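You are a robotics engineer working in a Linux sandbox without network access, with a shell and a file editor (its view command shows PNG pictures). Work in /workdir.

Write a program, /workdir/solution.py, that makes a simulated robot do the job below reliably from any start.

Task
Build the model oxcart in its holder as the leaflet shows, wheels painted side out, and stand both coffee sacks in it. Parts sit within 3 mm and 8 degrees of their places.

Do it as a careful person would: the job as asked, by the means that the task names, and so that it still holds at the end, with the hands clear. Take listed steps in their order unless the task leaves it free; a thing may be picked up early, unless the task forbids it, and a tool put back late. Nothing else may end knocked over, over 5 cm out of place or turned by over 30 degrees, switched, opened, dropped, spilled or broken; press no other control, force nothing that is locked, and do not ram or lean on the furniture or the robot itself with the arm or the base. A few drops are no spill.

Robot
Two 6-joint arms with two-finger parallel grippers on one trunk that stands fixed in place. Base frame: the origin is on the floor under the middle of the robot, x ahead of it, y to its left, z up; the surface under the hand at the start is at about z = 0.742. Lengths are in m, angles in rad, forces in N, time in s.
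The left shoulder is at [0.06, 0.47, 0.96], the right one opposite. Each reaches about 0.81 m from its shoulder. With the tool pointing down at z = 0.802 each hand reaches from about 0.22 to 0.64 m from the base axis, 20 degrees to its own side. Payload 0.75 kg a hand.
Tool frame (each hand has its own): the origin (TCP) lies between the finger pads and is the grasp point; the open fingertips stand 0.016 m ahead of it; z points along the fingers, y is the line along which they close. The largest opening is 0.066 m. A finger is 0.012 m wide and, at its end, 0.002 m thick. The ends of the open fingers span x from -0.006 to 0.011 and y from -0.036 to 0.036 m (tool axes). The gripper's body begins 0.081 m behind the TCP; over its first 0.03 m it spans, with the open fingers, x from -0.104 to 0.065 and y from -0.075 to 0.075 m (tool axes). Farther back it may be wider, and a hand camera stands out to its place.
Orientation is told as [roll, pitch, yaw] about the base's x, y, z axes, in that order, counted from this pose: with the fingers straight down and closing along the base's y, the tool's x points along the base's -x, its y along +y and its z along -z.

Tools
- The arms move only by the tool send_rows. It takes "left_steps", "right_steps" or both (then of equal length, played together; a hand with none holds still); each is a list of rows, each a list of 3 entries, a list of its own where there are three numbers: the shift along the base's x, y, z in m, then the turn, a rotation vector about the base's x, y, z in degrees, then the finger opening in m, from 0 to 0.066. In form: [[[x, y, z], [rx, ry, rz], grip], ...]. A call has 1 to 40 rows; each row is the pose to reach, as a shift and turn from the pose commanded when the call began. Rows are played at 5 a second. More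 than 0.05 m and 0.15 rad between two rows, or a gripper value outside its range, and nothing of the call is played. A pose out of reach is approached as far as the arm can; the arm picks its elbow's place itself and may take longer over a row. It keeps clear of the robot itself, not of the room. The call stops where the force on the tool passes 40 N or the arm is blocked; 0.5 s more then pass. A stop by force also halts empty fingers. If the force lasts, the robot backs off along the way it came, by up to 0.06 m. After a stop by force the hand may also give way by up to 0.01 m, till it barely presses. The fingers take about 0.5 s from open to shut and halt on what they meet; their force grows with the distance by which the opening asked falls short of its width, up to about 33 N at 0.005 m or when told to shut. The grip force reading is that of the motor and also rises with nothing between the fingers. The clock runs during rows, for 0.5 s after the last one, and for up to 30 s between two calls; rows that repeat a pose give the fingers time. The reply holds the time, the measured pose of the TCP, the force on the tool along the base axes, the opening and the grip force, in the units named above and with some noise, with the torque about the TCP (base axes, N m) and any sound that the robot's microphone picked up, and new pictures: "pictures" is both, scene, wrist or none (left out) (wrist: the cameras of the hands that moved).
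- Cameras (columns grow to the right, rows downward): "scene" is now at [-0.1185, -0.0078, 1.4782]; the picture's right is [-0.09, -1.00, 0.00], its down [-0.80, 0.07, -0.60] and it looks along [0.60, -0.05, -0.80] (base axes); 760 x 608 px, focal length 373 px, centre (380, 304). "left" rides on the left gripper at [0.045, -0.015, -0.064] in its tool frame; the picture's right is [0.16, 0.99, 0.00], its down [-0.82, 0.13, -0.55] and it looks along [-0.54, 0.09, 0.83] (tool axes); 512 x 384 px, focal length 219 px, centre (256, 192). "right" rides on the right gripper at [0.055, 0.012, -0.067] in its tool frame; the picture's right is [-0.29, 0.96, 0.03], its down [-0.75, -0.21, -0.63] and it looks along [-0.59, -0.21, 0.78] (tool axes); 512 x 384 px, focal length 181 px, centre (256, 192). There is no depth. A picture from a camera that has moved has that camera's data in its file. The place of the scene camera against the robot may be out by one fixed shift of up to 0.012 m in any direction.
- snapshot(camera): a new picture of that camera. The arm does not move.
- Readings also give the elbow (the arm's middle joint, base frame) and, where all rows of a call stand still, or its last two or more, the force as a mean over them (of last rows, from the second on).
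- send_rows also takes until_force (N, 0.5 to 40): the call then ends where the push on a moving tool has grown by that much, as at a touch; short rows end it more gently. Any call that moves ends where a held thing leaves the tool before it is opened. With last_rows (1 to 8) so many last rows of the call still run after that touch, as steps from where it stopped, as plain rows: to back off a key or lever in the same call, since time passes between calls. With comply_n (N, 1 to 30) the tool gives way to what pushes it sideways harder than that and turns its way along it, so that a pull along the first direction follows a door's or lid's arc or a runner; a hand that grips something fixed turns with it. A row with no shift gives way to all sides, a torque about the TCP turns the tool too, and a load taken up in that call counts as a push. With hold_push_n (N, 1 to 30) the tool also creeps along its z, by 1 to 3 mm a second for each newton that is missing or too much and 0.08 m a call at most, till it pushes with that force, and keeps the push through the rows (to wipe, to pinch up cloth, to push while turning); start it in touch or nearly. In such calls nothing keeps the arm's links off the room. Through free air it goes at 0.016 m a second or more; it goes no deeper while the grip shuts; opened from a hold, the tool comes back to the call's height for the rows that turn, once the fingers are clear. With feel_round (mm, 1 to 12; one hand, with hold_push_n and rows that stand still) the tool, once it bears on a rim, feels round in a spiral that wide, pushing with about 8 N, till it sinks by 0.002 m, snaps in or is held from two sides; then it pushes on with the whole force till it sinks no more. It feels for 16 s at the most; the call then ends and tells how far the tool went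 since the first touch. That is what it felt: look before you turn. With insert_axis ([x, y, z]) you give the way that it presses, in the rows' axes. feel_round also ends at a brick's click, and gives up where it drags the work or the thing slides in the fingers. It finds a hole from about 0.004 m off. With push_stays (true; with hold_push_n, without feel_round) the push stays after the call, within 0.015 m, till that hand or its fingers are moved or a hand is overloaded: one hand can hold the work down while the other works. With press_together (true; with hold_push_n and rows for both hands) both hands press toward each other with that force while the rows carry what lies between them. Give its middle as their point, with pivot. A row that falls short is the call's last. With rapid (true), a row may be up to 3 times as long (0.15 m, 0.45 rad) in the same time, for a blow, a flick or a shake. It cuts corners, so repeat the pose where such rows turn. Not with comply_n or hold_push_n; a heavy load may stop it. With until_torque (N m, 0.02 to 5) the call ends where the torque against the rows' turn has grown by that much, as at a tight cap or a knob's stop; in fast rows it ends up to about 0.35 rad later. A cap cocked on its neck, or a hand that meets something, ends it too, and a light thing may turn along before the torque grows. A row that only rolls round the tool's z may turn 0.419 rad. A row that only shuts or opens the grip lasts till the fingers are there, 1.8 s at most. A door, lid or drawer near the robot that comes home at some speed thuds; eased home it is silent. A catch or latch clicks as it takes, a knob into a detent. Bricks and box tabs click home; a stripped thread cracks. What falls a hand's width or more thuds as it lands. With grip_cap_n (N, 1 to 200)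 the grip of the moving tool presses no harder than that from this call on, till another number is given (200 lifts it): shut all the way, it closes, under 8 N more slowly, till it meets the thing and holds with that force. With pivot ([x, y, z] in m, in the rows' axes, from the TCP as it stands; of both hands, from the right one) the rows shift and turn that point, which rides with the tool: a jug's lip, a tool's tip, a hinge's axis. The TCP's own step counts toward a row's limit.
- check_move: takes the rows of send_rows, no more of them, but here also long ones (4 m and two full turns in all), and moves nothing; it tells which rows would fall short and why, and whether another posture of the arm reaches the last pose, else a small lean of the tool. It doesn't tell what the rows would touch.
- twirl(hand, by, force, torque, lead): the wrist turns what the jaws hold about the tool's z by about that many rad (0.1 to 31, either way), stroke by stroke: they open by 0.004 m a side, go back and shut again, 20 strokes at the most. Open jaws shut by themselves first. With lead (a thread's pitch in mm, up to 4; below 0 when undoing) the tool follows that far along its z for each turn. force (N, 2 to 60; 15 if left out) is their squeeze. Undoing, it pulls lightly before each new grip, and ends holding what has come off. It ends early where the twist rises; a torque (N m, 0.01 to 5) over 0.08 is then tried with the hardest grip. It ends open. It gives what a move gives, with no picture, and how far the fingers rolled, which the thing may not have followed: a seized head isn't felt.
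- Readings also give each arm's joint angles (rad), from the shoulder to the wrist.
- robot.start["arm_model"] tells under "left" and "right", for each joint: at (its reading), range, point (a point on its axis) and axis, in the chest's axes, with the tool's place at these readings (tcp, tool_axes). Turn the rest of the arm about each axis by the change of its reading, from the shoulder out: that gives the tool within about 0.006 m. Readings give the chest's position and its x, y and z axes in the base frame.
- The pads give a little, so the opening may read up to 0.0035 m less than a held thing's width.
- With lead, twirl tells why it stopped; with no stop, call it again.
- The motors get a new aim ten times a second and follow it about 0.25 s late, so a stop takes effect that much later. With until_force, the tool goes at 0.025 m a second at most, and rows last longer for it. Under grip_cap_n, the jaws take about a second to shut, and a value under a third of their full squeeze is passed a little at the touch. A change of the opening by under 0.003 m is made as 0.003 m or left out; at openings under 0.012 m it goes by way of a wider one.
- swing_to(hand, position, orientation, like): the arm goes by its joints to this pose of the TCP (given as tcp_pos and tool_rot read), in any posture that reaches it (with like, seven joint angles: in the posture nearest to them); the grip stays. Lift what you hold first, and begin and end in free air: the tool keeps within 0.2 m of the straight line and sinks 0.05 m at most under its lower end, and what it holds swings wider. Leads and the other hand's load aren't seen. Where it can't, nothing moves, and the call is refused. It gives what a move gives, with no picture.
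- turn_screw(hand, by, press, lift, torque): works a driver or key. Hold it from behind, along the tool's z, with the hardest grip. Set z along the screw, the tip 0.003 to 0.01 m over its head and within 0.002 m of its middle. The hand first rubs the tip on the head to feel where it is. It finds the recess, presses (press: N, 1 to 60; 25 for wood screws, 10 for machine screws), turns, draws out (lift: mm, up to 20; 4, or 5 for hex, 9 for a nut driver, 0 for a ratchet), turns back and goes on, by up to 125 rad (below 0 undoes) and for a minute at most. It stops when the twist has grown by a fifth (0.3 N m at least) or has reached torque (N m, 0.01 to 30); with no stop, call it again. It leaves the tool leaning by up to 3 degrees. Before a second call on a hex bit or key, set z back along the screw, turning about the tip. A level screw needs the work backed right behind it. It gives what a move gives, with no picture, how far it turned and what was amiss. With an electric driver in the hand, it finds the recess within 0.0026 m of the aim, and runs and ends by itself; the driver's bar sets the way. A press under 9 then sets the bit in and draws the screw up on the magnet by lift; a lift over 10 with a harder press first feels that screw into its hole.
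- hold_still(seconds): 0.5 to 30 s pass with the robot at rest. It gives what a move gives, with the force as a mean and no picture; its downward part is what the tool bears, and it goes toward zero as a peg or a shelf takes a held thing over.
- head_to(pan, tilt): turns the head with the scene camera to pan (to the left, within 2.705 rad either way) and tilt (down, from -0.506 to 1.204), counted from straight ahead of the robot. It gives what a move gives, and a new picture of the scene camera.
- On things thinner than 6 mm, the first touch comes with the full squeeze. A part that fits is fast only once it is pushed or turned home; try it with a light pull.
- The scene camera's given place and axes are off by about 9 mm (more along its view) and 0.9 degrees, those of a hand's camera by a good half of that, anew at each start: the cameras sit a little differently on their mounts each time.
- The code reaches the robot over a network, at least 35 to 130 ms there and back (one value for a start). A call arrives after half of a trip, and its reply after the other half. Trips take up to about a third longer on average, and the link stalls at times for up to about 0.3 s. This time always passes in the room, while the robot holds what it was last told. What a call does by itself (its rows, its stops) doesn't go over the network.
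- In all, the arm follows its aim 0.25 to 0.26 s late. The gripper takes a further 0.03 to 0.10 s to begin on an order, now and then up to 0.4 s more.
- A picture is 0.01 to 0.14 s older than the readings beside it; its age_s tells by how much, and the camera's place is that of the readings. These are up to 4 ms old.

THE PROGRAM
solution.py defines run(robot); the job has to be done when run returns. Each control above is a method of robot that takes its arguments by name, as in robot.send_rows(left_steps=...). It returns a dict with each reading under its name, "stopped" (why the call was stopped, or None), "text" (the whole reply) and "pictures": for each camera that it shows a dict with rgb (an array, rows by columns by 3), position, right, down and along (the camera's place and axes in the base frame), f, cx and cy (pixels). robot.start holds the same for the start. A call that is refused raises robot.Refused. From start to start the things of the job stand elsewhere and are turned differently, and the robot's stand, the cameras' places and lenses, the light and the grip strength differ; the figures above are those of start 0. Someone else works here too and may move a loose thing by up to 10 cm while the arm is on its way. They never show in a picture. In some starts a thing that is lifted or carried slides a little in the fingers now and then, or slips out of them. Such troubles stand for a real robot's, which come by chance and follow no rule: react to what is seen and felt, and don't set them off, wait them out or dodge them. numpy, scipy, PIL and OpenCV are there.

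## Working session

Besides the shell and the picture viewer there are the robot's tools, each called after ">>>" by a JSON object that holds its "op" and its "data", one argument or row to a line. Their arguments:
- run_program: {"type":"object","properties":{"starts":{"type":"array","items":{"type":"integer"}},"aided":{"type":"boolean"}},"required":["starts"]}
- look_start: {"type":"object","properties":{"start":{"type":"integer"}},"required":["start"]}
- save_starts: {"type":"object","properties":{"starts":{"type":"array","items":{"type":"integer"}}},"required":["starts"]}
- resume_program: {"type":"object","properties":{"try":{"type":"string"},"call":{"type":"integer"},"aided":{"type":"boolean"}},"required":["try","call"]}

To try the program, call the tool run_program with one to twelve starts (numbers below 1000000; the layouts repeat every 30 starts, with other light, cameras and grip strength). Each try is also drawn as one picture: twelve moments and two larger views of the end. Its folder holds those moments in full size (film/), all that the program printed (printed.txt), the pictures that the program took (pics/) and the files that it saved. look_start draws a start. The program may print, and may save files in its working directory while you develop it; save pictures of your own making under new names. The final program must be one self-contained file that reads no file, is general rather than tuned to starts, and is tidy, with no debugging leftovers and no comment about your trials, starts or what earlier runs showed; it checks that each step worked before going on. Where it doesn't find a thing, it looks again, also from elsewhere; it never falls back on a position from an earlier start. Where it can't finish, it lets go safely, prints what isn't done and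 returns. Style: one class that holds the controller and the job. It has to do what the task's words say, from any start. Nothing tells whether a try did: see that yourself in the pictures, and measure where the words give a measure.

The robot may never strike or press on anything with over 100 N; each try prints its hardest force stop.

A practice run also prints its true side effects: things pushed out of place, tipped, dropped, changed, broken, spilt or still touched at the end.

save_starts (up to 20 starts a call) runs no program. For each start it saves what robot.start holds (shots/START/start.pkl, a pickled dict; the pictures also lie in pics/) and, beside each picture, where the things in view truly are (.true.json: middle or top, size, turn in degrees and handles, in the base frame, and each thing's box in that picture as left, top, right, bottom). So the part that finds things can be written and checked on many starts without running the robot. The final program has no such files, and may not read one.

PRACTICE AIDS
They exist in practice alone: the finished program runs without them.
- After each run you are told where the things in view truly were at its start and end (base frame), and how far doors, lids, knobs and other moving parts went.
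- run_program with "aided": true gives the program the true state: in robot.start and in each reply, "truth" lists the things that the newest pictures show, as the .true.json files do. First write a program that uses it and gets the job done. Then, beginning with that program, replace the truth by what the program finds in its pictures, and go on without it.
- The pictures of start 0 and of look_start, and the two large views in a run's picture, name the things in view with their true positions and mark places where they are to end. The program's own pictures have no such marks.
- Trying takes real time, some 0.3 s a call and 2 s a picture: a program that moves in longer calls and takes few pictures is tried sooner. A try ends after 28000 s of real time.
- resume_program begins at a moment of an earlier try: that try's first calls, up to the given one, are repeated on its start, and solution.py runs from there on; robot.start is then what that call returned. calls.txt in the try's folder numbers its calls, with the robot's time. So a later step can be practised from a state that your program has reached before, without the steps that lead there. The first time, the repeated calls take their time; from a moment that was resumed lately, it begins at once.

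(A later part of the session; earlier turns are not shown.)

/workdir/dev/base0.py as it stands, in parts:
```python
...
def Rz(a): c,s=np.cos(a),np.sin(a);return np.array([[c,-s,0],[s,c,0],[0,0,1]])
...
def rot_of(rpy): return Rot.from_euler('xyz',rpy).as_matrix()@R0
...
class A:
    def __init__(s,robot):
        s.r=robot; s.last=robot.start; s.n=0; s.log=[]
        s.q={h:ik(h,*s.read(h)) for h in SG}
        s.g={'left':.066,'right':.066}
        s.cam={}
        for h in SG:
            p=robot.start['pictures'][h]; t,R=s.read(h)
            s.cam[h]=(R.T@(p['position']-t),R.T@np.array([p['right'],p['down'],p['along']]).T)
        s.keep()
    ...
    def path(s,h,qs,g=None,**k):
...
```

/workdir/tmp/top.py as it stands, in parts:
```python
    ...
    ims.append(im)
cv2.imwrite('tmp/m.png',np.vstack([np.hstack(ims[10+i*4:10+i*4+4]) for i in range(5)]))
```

```bash
cd /workdir; for s in 12 0; do D=$(ls -d runs/*start$s | tail -1); cat $D/log.txt | tr '\n' ';'; echo; done
```

```text
2 left cart;3 left cart;4 left cart;5 left cart;6 left cart;7 left cart;8 left cart;9 left cart;10 left cart;11 left cart;12 left cart;13 left cart;14 left cart;15 left cart;16 left cart;17 left cart;18 left cart;19 left cart;20 left cart;21 left cart;22 left cart;23 left cart;24 left block;25 left block;26 left block;27 left block;28 left block;29 left wheel;30 left wheel;31 left wheel;32 left pin;33 left pin;34 left pin;35 left collar;36 left collar;37 left yoke;38 left yoke;39 left yoke;40 right cart;41 right cart;42 right cart;43 right cart;44 right cart;45 right cart;46 right cart;47 right cart;48 right cart;49 right cart;50 right cart;51 right cart;52 right cart;53 right cart;54 right cart;55 right cart;56 right cart;57 right cart;58 right cart;59 right cart;60 right cart;61 right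 cart;62 right rack;63 right rack;64 right rack;65 right rack;66 right rack;67 right rack;68 right sack;69 right sack;70 right sack;71 right hand;72 right hand;73 right hand;74 right hand;75 right hand;76 right hand;77 right hand;78 right hand;79 left hand;80 left hand;81 left hand;82 left hand;83 left hand;84 left hand;85 left hand;86 left hand;
2 left cart;3 left cart;4 left cart;5 left cart;6 left cart;7 left cart;8 left cart;9 left cart;10 left cart;11 left cart;12 left cart;13 left cart;14 left cart;15 left cart;16 left cart;17 left cart;18 left cart;19 left cart;20 left cart;21 left cart;22 left cart;23 left cart;24 left block;25 left block;26 left block;27 left block;28 left block;29 left wheel;30 left wheel;31 left wheel;32 left pin;33 left pin;34 left pin;none collar;none collar;none yoke;none yoke;none yoke;35 right cart;36 right cart;37 right cart;38 right cart;39 right cart;40 right cart;41 right cart;42 right cart;43 right cart;44 right cart;45 right cart;46 right cart;47 right cart;48 right cart;49 right cart;50 right cart;51 right cart;52 right cart;53 right cart;54 right cart;55 right cart;56 right cart;57 right rack;58 right rack;59 right rack;60 right rack;61 right rack;62 right rack;63 right sack;64 right sack;65 right sack;66 right hand;67 right hand;68 right hand;69 right hand;70 right hand;71 right hand;72 right hand;73 right hand;74 left hand;75 left hand;76 left hand;77 left hand;78 left hand;79 left hand;80 left hand;81 left hand;
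```

```bash
cd /workdir; cat > tmp/pk.py <<'E'
import sys,cv2,numpy as np,pickle
# pk.py dir cols scale ids(with optional :x0,y0,x1,y1 in rotated picture)
D,cols,sc=sys.argv[1],int(sys.argv[2]),float(sys.argv[3]);ims=[]
for a in sys.argv[4:]:
    i,*c=a.split(':');r=pickle.load(open(f'{D}/r{int(i):03d}.pkl','rb'))
    for h,p in r['pictures'].items():
        im=p['rgb'][::-1,::-1,::-1] if h!='scene' else p['rgb'][:,:,::-1]
        if c: x0,y0,x1,y1=map(int,c[0].split(','));im=im[y0:y1,x0:x1]
        im=cv2.resize((255*(im/255)**.75).astype('u1'),None,fx=sc,fy=sc,interpolation=cv2.INTER_CUBIC if sc>1 else cv2.INTER_AREA)
        cv2.putText(im,i+h[0],(4,14),0,.5,(255,255,255),1);ims.append(im)
h=max(i.shape[0] for i in ims);w=max(i.shape[1] for i in ims)
ims=[cv2.copyMakeBorder(i,0,h-i.shape[0],0,w-i.shape[1],0) for i in ims]
while len(ims)%cols: ims.append(np.zeros_like(ims[0]))
cv2.imwrite('tmp/m.png',np.vstack([np.hstack(ims[i:i+cols]) for i in range(0,len(ims),cols)]))
E
python3 tmp/pk.py runs/009_start12 5 .7 2 3 4 5 6 7 8 9 12 13 14 15 40 41 42 43 44 45 50 51
```

```text
(no output)
```

View /workdir/tmp/m.png

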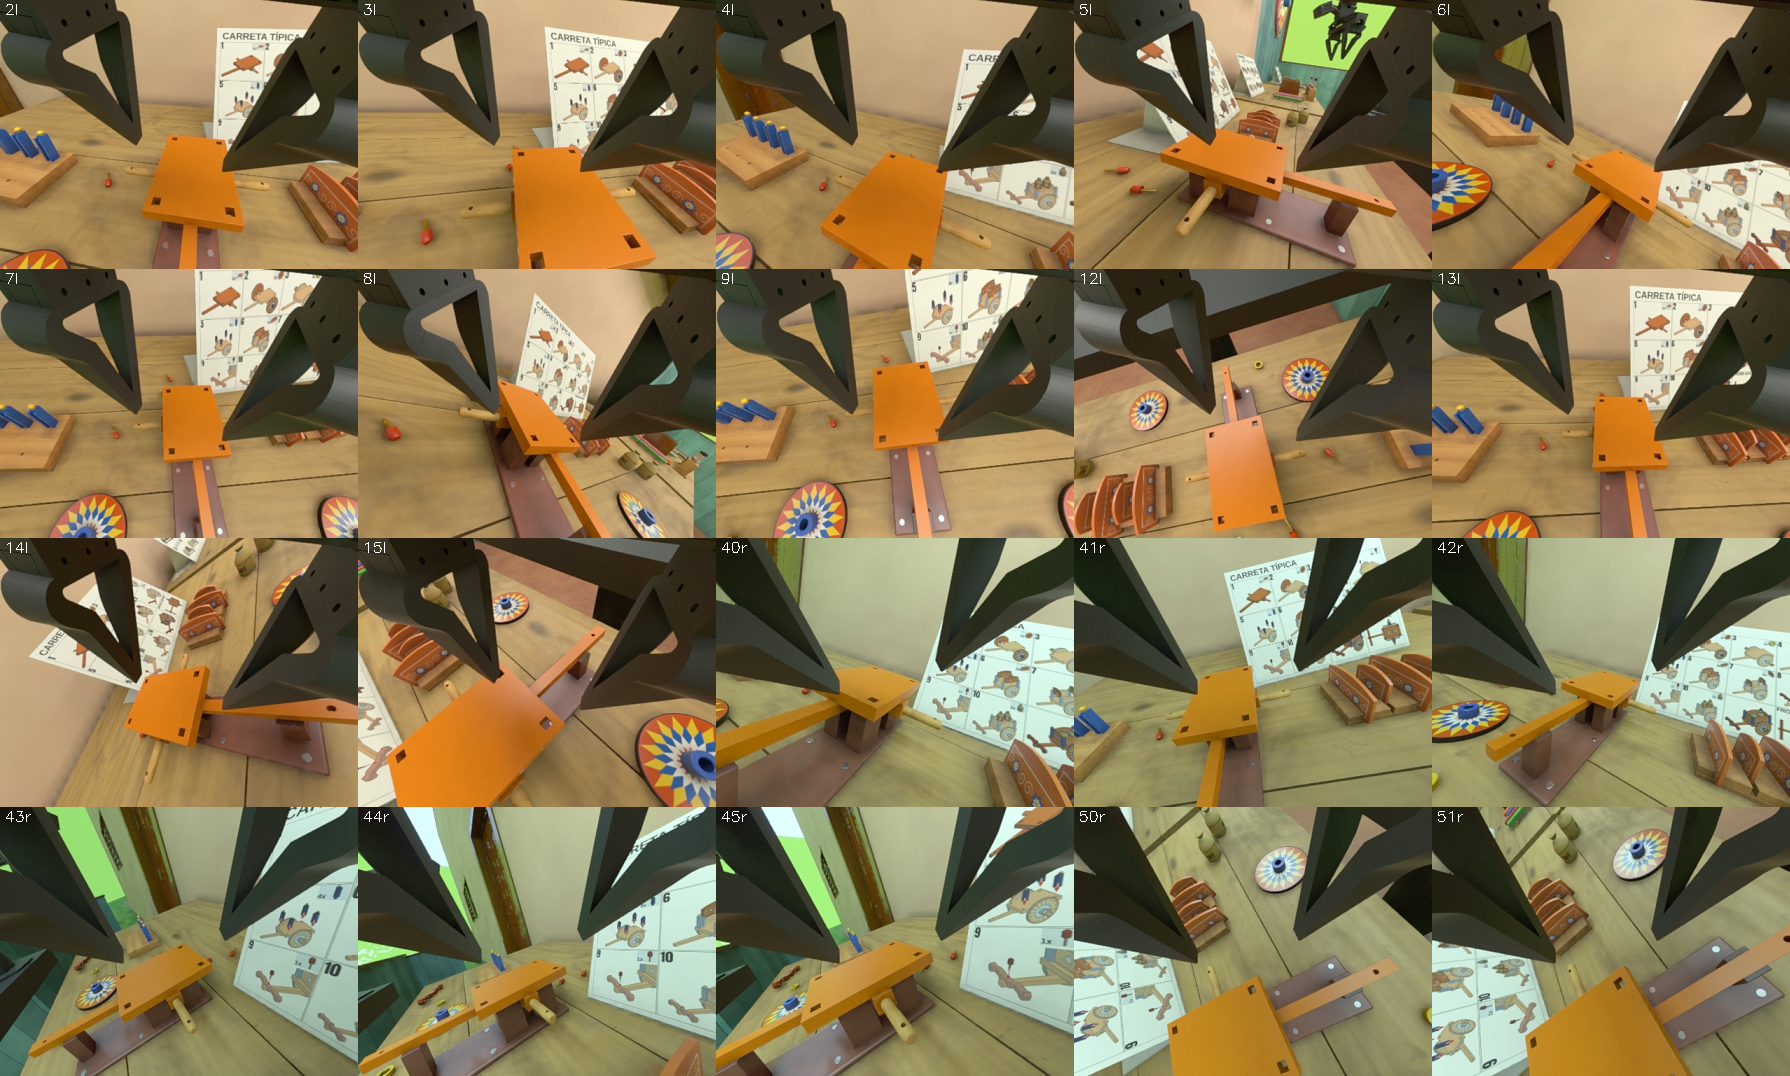

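```bash
cd /workdir; python3 tmp/pk.py runs/009_start12 2 2.6 5:110,170,470,384 45:0,170,360,384 12:100,120,460,384 14:150,140,512,384 31:80,120,440,384 33:80,120,440,384
```

```text
(no output)
```

View /workdir/tmp/m.png

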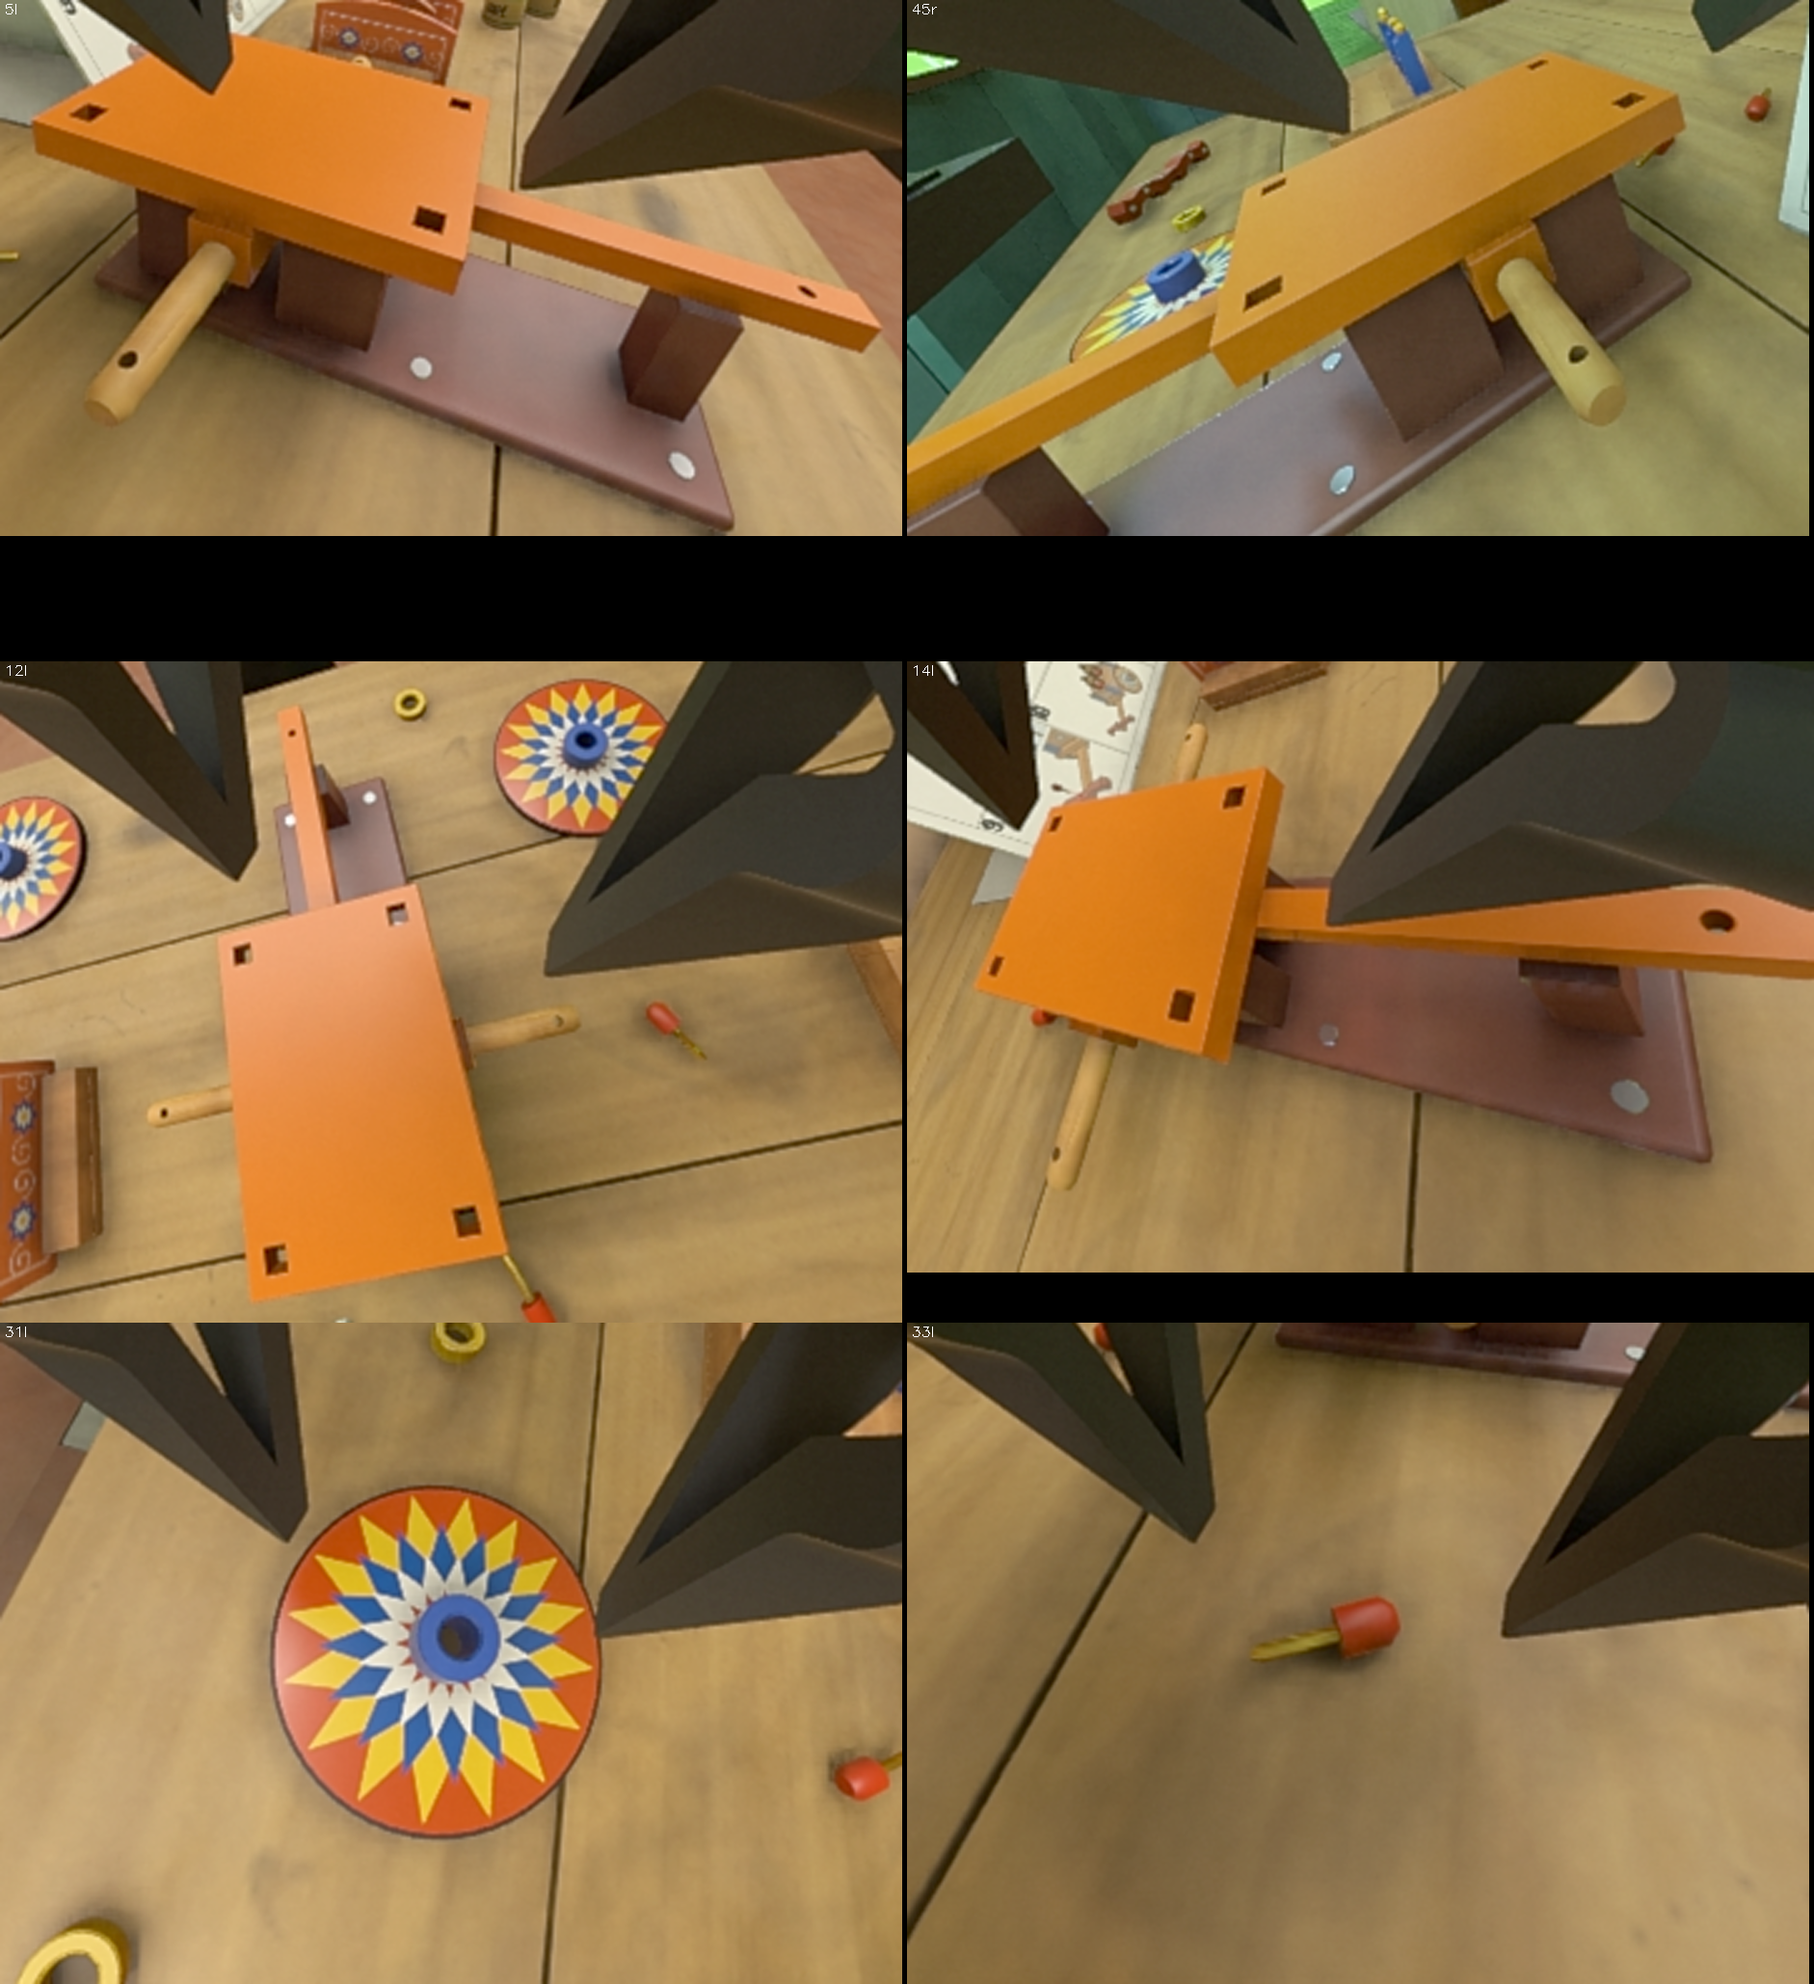

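```bash
cd /workdir; cat > tmp/ba0.py <<'E'
import sys;sys.path.insert(0,'dev')
from base0 import *
from scipy.optimize import least_squares
par=dict(L=70,W=48,T=12,sx=60,pe=-200,pw=7,pt=-2,pb=-12,ph=-185,ah=90,az=-15,at=100,ac=-21,bx=12,by=50,bb=-32,bt=-12,px=60,pm=-180,py=35,pz=-65,s1=-70,s2=-165,sy=25,ux=50,ui=15,uy=30,vx=-140,vm=-160,vy=12)
P=lambda s:s
V={5:(110,170,0,0,"""L,W,0 33 123;-L,W,0 472 266;-L,-W,0 497 101;L,W,-T 37 152;-L,W,-T 462 298;sx,sx-22,0 90 115;-sx,sx-22,0 437 223;-sx,22-sx,0 468 106;pe,pw,pt 895 334;pe,-pw,pt 871 298;pe,pw,pb 876 358;ph,0,pt 821 297;0,ah,az 130 366;0,at,ac 104 416;-bx,by,bb 252 293;-bx,by,bt 256 236;bx,by,bt 191 222;px,py,pz 98 280;pm,py,pz 746 530;s1,sy,pz 428 373;s2,sy,pz 693 472;-ux,uy,pz 375 357;-ui,uy,pz 281 323;vx,vy,pz 637 406;vm,vy,pz 697 428;vx,-vy,pz 629 355"""),
45:(0,170,922,0,"""-L,-W,0 1231 352;L,-W,0 1705 96;L,W,0 1577 54;-L,W,0 1267 192;-L,-W,-T 1257 392;L,-W,-T 1713 130;-sx,22-sx,0 1284 297;-sx,sx-22,0 1294 190;sx,sx-22,0 1563 66;sx,22-sx,0 1655 103;0,-ah,az 1604 360;0,-at,ac 1633 411;-bx,-by,bb 1520 325;-bx,-by,bt 1489 266;bx,-by,bt 1560 228;px,-py,pz 1718 283;s1,-sy,pz 1364 487;s1,sy,pz 1353 367;-ux,-uy,pz 1429 448;-ui,-uy,pz 1530 381;ux,-uy,pz 1670 288"""),
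12:(100,120,0,672,"""-L,-W,0 220 953;-L,W,0 424 897;L,W,0 517 1273;L,-W,0 256 1323;-sx,22-sx,0 246 969;-sx,sx-22,0 403 928;sx,sx-22,0 475 1241;sx,22-sx,0 280 1279;pe,-pw,pt 284 722;pe,pw,pt 305 717;ph,0,pt 297 745;0,-ah,az 167 1131;0,ah,az 571 1037;s2,sy,pz 376 811;s2,-sy,pz 294 833"""),
14:(150,140,922,672,"""L,W,0 992 1001;-L,W,0 1224 1074;-L,-W,0 1287 779;L,-W,0 1070 823;-L,W,-T 1249 1080;-L,-W,-T 1305 798;sx,sx-22,0 1012 981;-sx,sx-22,0 1201 1021;-sx,22-sx,0 1254 810;sx,22-sx,0 1073 836;ph,0,pt 1745 936;0,ah,az 1073 1172;0,-ah,az 1208 749;s1,sy,pz 1351 1051;s2,sy,pz 1657 1113;pm,py,pz 1738 1175""")}
C={i:list(pickle.load(open(f'runs/009_start12/r{i:03d}.pkl','rb'))['pictures'].values())[0] for i in V}
def res(x):
    d=dict(zip(par,x));x=x[len(par):];o=[]
    for k,(i,(x0,y0,ox,oy,s)) in enumerate(V.items()):
        p=C[i];R=Rot.from_rotvec(x[4+6*k:7+6*k]).as_matrix()@np.array([p['right'],p['down'],p['along']]).T;t=p['position']+x[7+6*k:10+6*k]
        for e in s.split(';'):
            X,u,v=e.split();X=Rz(x[3])@np.array(eval(X,d))*.000972+x[:3];c=R.T@(X-t)
            o+=[c[0]/c[2]*p['f']+256-(512-(x0+(int(u)-ox)/2.5475)),c[1]/c[2]*p['f']+192-(384-(y0+(int(v)-oy)/2.5475))]
        o+=list(x[4+6*k:7+6*k]/.1)+list(x[7+6*k:10+6*k]/.01)
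    return np.array(o)
r=least_squares(res,np.r_[list(par.values()),.545,.1,.82,0,np.zeros(24)],x_scale='jac',loss='soft_l1')
print(dict(zip(par,r.x.round(1).tolist())),r.x[len(par):][:4],res(r.x).std());print(r.x[len(par)+4:].reshape(-1,6))
E
python3 tmp/ba0.py; python3 tmp/pk.py runs/009_start12 4 .9 24 25 26 28 62 63 64 66 68 37 38 35 71 72 73 76 77 78 74 75
```

```text
{'L': 70.2, 'W': 48.5, 'T': 12.3, 'sx': 58.9, 'pe': -195.2, 'pw': 6.6, 'pt': -14.1, 'pb': -25.0, 'ph': -178.1, 'ah': 92.6, 'az': -18.8, 'at': 101.3, 'ac': -24.4, 'bx': 10.4, 'by': 52.8, 'bb': -33.2, 'bt': -12.0, 'px': 61.8, 'pm': -169.9, 'py': 38.3, 'pz': -75.1, 's1': -68.3, 's2': -156.6, 'sy': 27.4, 'ux': 48.1, 'ui': 11.8, 'uy': 28.6, 'vx': -142.3, 'vm': -162.2, 'vy': 10.5} [0.5092 0.1069 0.8165 0.0155] 0.4873730446072986
[[ 0.0067 -0.0282 -0.0277  0.0002  0.0113 -0.0005]
 [ 0.0239 -0.0037  0.0065  0.0049 -0.003  -0.0088]
 [ 0.0017 -0.0168 -0.0297  0.0035 -0.0028  0.0063]
 [-0.0048 -0.0157 -0.0376 -0.0131 -0.0019  0.0017]]
```

View /workdir/tmp/m.png

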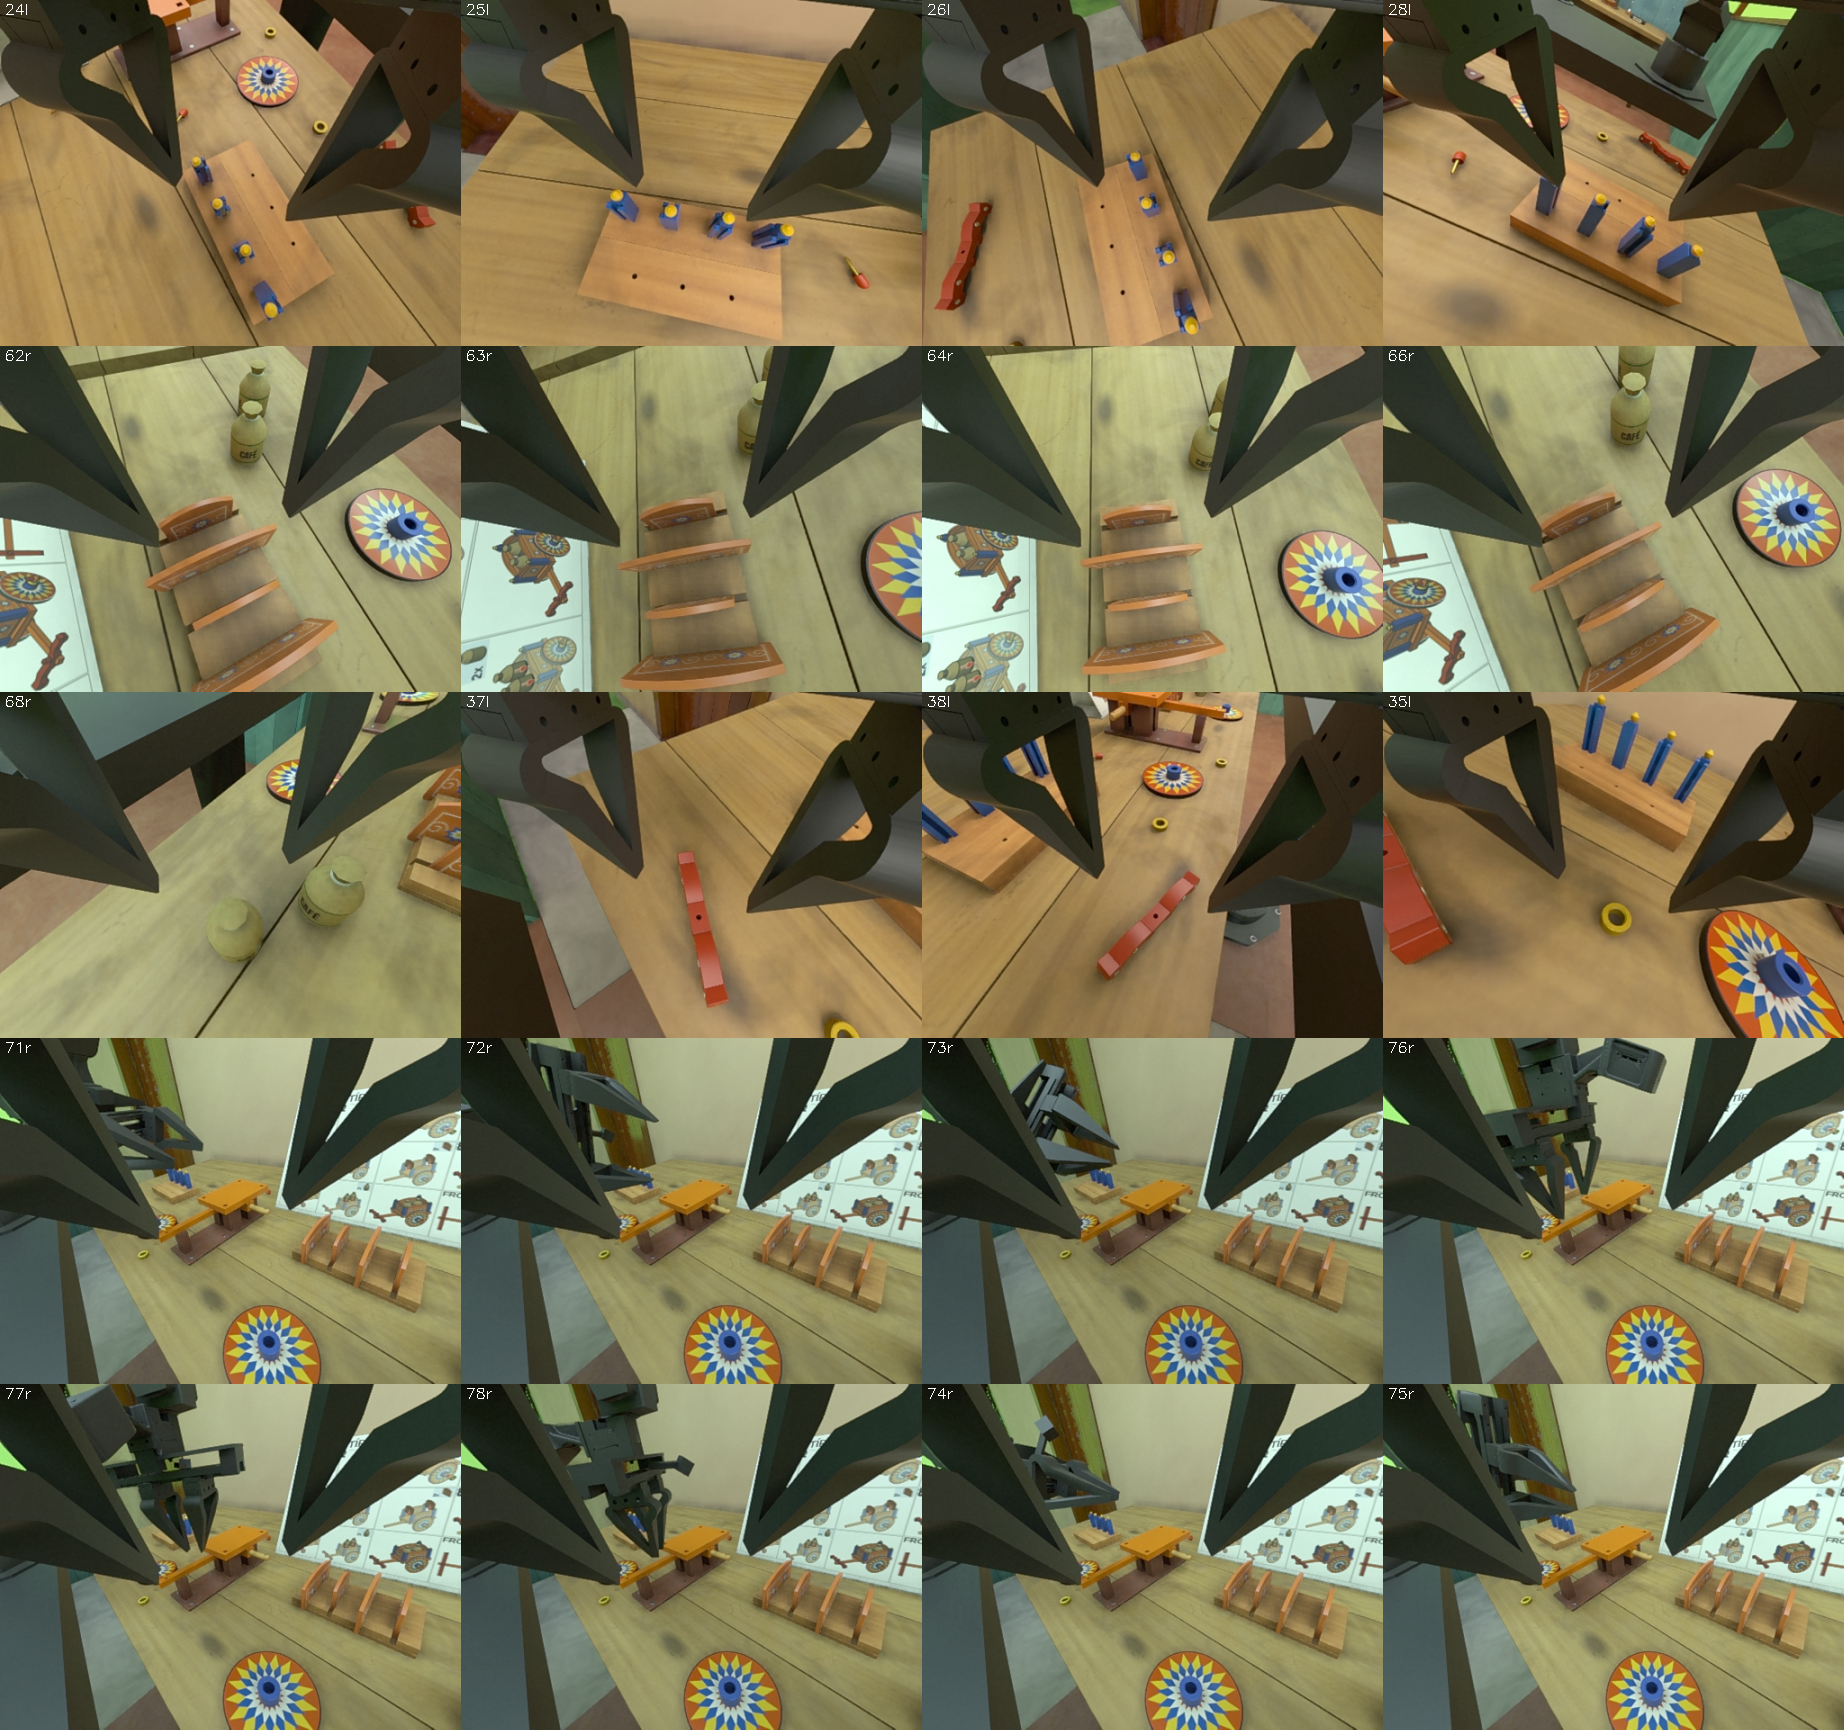

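```bash
cd /workdir; python3 - <<'E'
import pickle,cv2,numpy as np
ims=[]
for i in (0,2,5):
    r=pickle.load(open(f'runs/006_start12/r{i:03d}.pkl','rb'));print(r['left_finger_gap'])
    ims.append(r['pictures']['left']['rgb'][::-1,::-1,::-1][:260])
im=np.vstack(ims);im=(255*np.clip(im/140,0,1)**.6).astype('u1')
cv2.imwrite('tmp/m.png',cv2.resize(im,None,fx=2.5,fy=2.5,interpolation=cv2.INTER_CUBIC))
E
```

```text
0.0659
0.03
0.0
```

View /workdir/tmp/m.png

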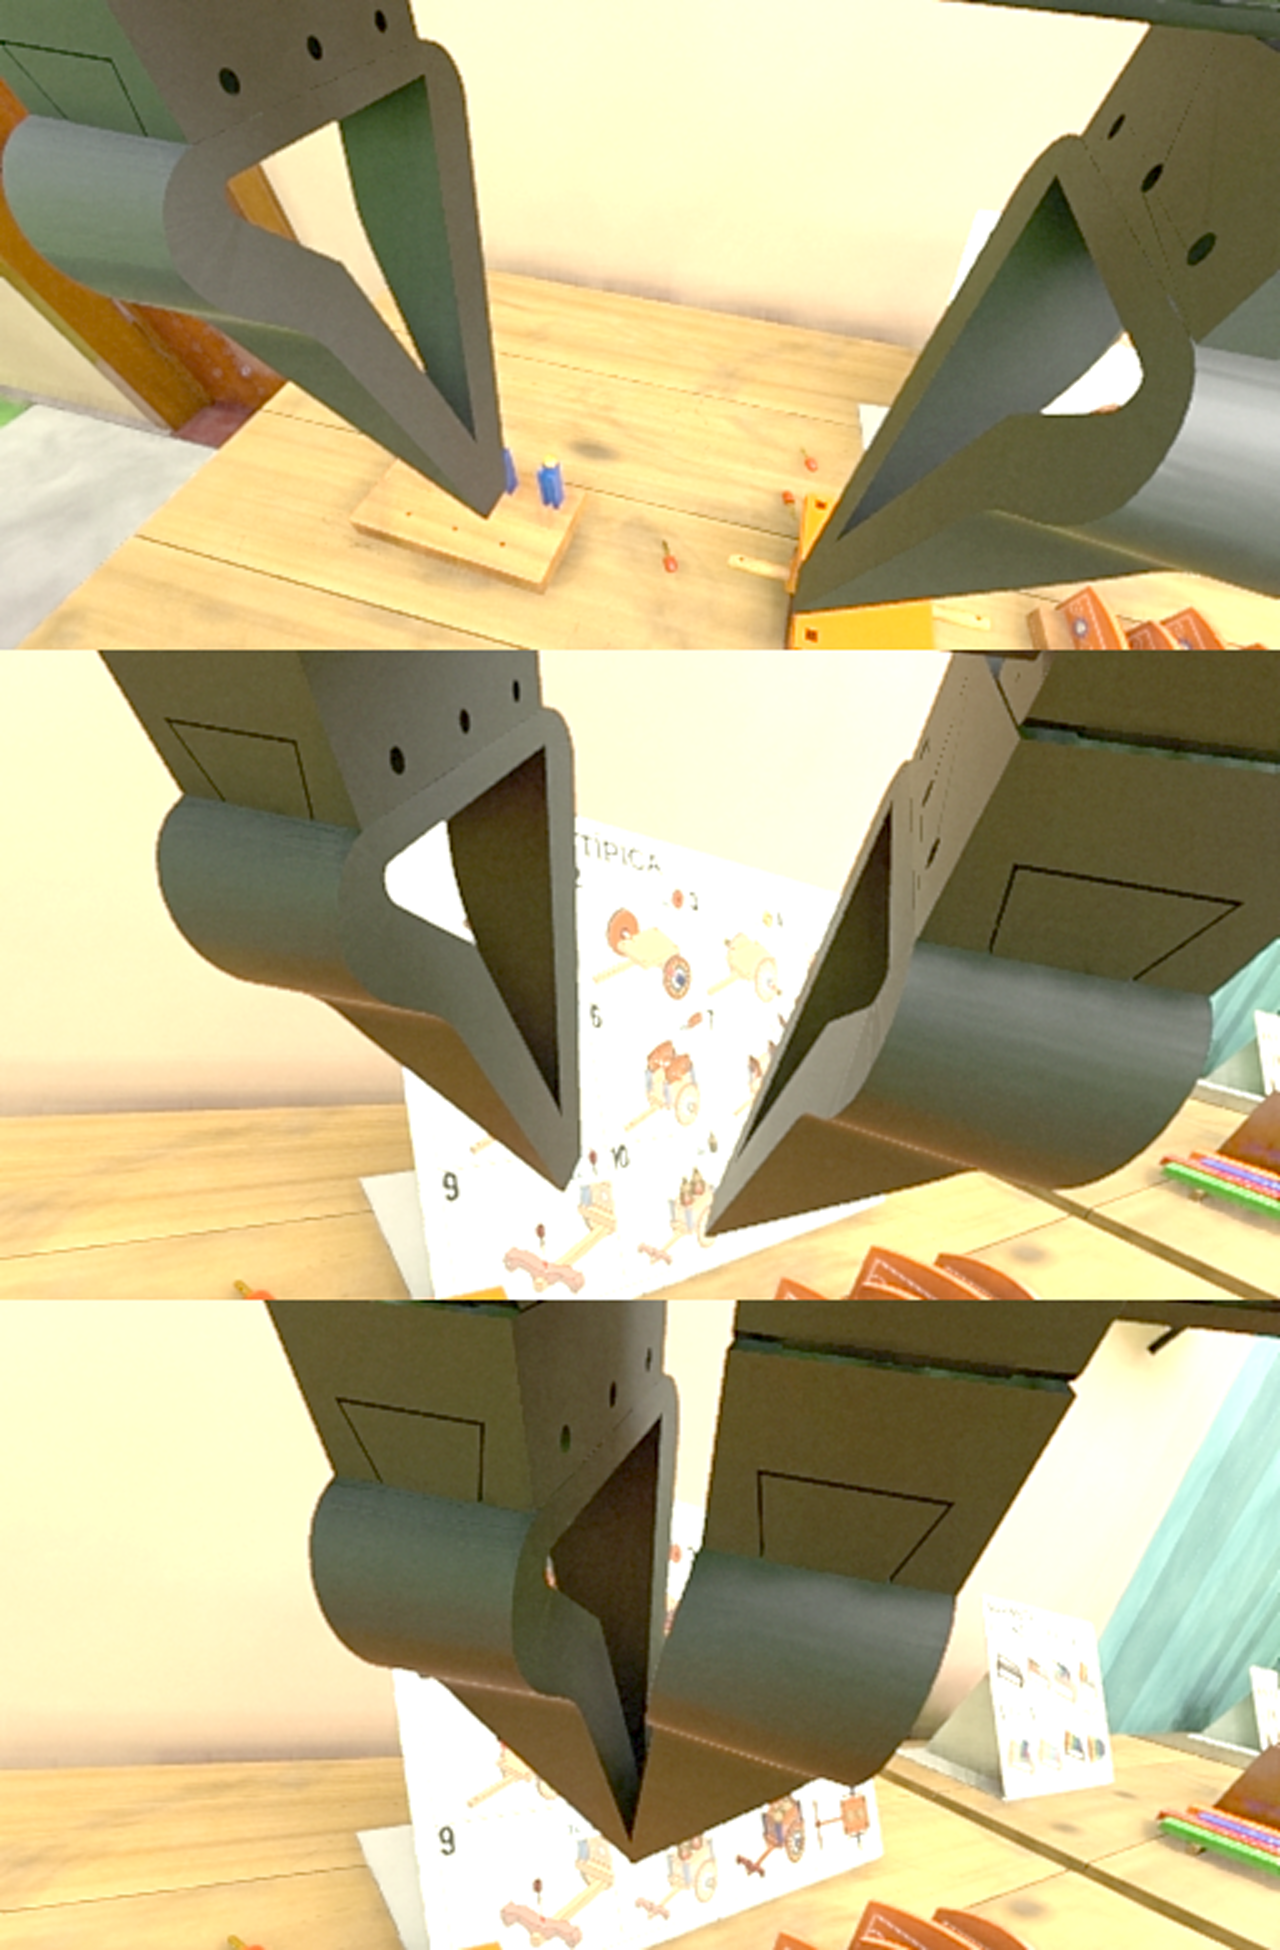

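```bash
cd /workdir; cat > tmp/fing.py <<'E'
import sys;sys.path.insert(0,'dev')
from base0 import *
from scipy.optimize import least_squares
N=None
D=dict(A=([(490,518),(566,1191),(634,1862)],[(790,613),(707,1237),(634,1862)]),B=([(506,487),(580,1153),N],[(797,580),(712,1200),N]),
C=([(331,347),(450,1020),(569,1699)],[(990,510),(803,1116),(645,1718)]),D=([N,(315,996),(435,1678)],[(1165,572),(977,1170),(822,1778)]),
E=([(465,95),(573,745),(678,1400)],[(1035,158),N,N]),F=([(473,440),(561,1115),N],[(838,540),(738,1160),N]),G=([(426,74),(545,745),(661,1415)],[(1057,176),(892,800),N]),
H=([(190,143),(360,832),(535,1513)],[(1195,343),(918,940),(700,1548)]),I=([(27,115),(185,796),(337,1477)],[N,(1210,996),(955,1595)]),
J=([(165,215),(338,890),(515,1590)],[N,N,N]),J2=([(2,175),(157,860),(310,1550)],[N,N,N]),J3=([(100,293),(245,980),(370,1663)],[N,(1070,1185),(870,1780)]),K=([(343,263),(472,942),(598,1620)],[(1005,417),(828,1022),N]),M=([(418,40),(542,708),(665,1375)],[(1082,137),(915,760),N]),
O=([N,N,(512,1315)],[N,(1020,735),(730,1345)]),O2=([N,N,N],[N,N,(1075,1393)]))
r=pickle.load(open('runs/006_start12/r000.pkl','rb'));p=r['pictures']['left'];R=rot_of(r['left_tool_rot']);c=R.T@(p['position']-r['left_tcp_pos']);M=R.T@np.array([p['right'],p['down'],p['along']]).T
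def res(x):
    o=list(x[:3]/.01)+[x[3]/.001,x[5]/.1,(x[8]-.016)/.0001];Mc=Rot.from_rotvec(x[:3]).as_matrix()@M
    for k,(n,v) in enumerate(D.items()):
        X=x[6+3*k:9+3*k];o+=list(X/.5)
        for sg,l in zip((1,-1),v):
            for t,(g,uv) in enumerate(zip((.0659,.03,0),l)):
                if uv: q=Mc.T@([X[0],sg*(X[1]+g/2),X[2]]-c-x[3:6]);o+=[q[0]/q[2]*p['f']+256-(512-uv[0]/2.5),q[1]/q[2]*p['f']+192-(384-(uv[1]-650*t)/2.5)]
    return np.array(o)
s=least_squares(res,np.zeros(6+3*len(D)),loss='soft_l1',x_scale=.01);print(c,s.x[:6],np.median(abs(res(s.x))))
for k,n in enumerate(D): print(n,(s.x[6+3*k:9+3*k]*1000).round(1))
E
python3 tmp/fing.py
```

```text
[ 0.0476 -0.0114 -0.0572] [-0.0022 -0.      0.0046  0.     -0.0011 -0.0223] 0.38343606545234366
A [-0.9  0.  16. ]
B [-8.1 -0.5 14.1]
C [ 10.8   4.9 -39.2]
D [ 11.1  22.4 -37.7]
E [-35.9   7.1 -53. ]
F [-6.1  1.6 -3.9]
G [-25.3   6.5 -55.3]
H [ 10.7   6.8 -59.3]
I [ 11.   24.7 -59.4]
J [ 16.2   6.6 -56.1]
J2 [ 16.4  24.7 -56.1]
J3 [ 16.1  25.  -43.9]
K [  1.9   5.2 -43.7]
M [-26.8   7.2 -58.8]
O [ 10.9   6.7 -71.1]
O2 [ -5.6  30.  -67.3]
```

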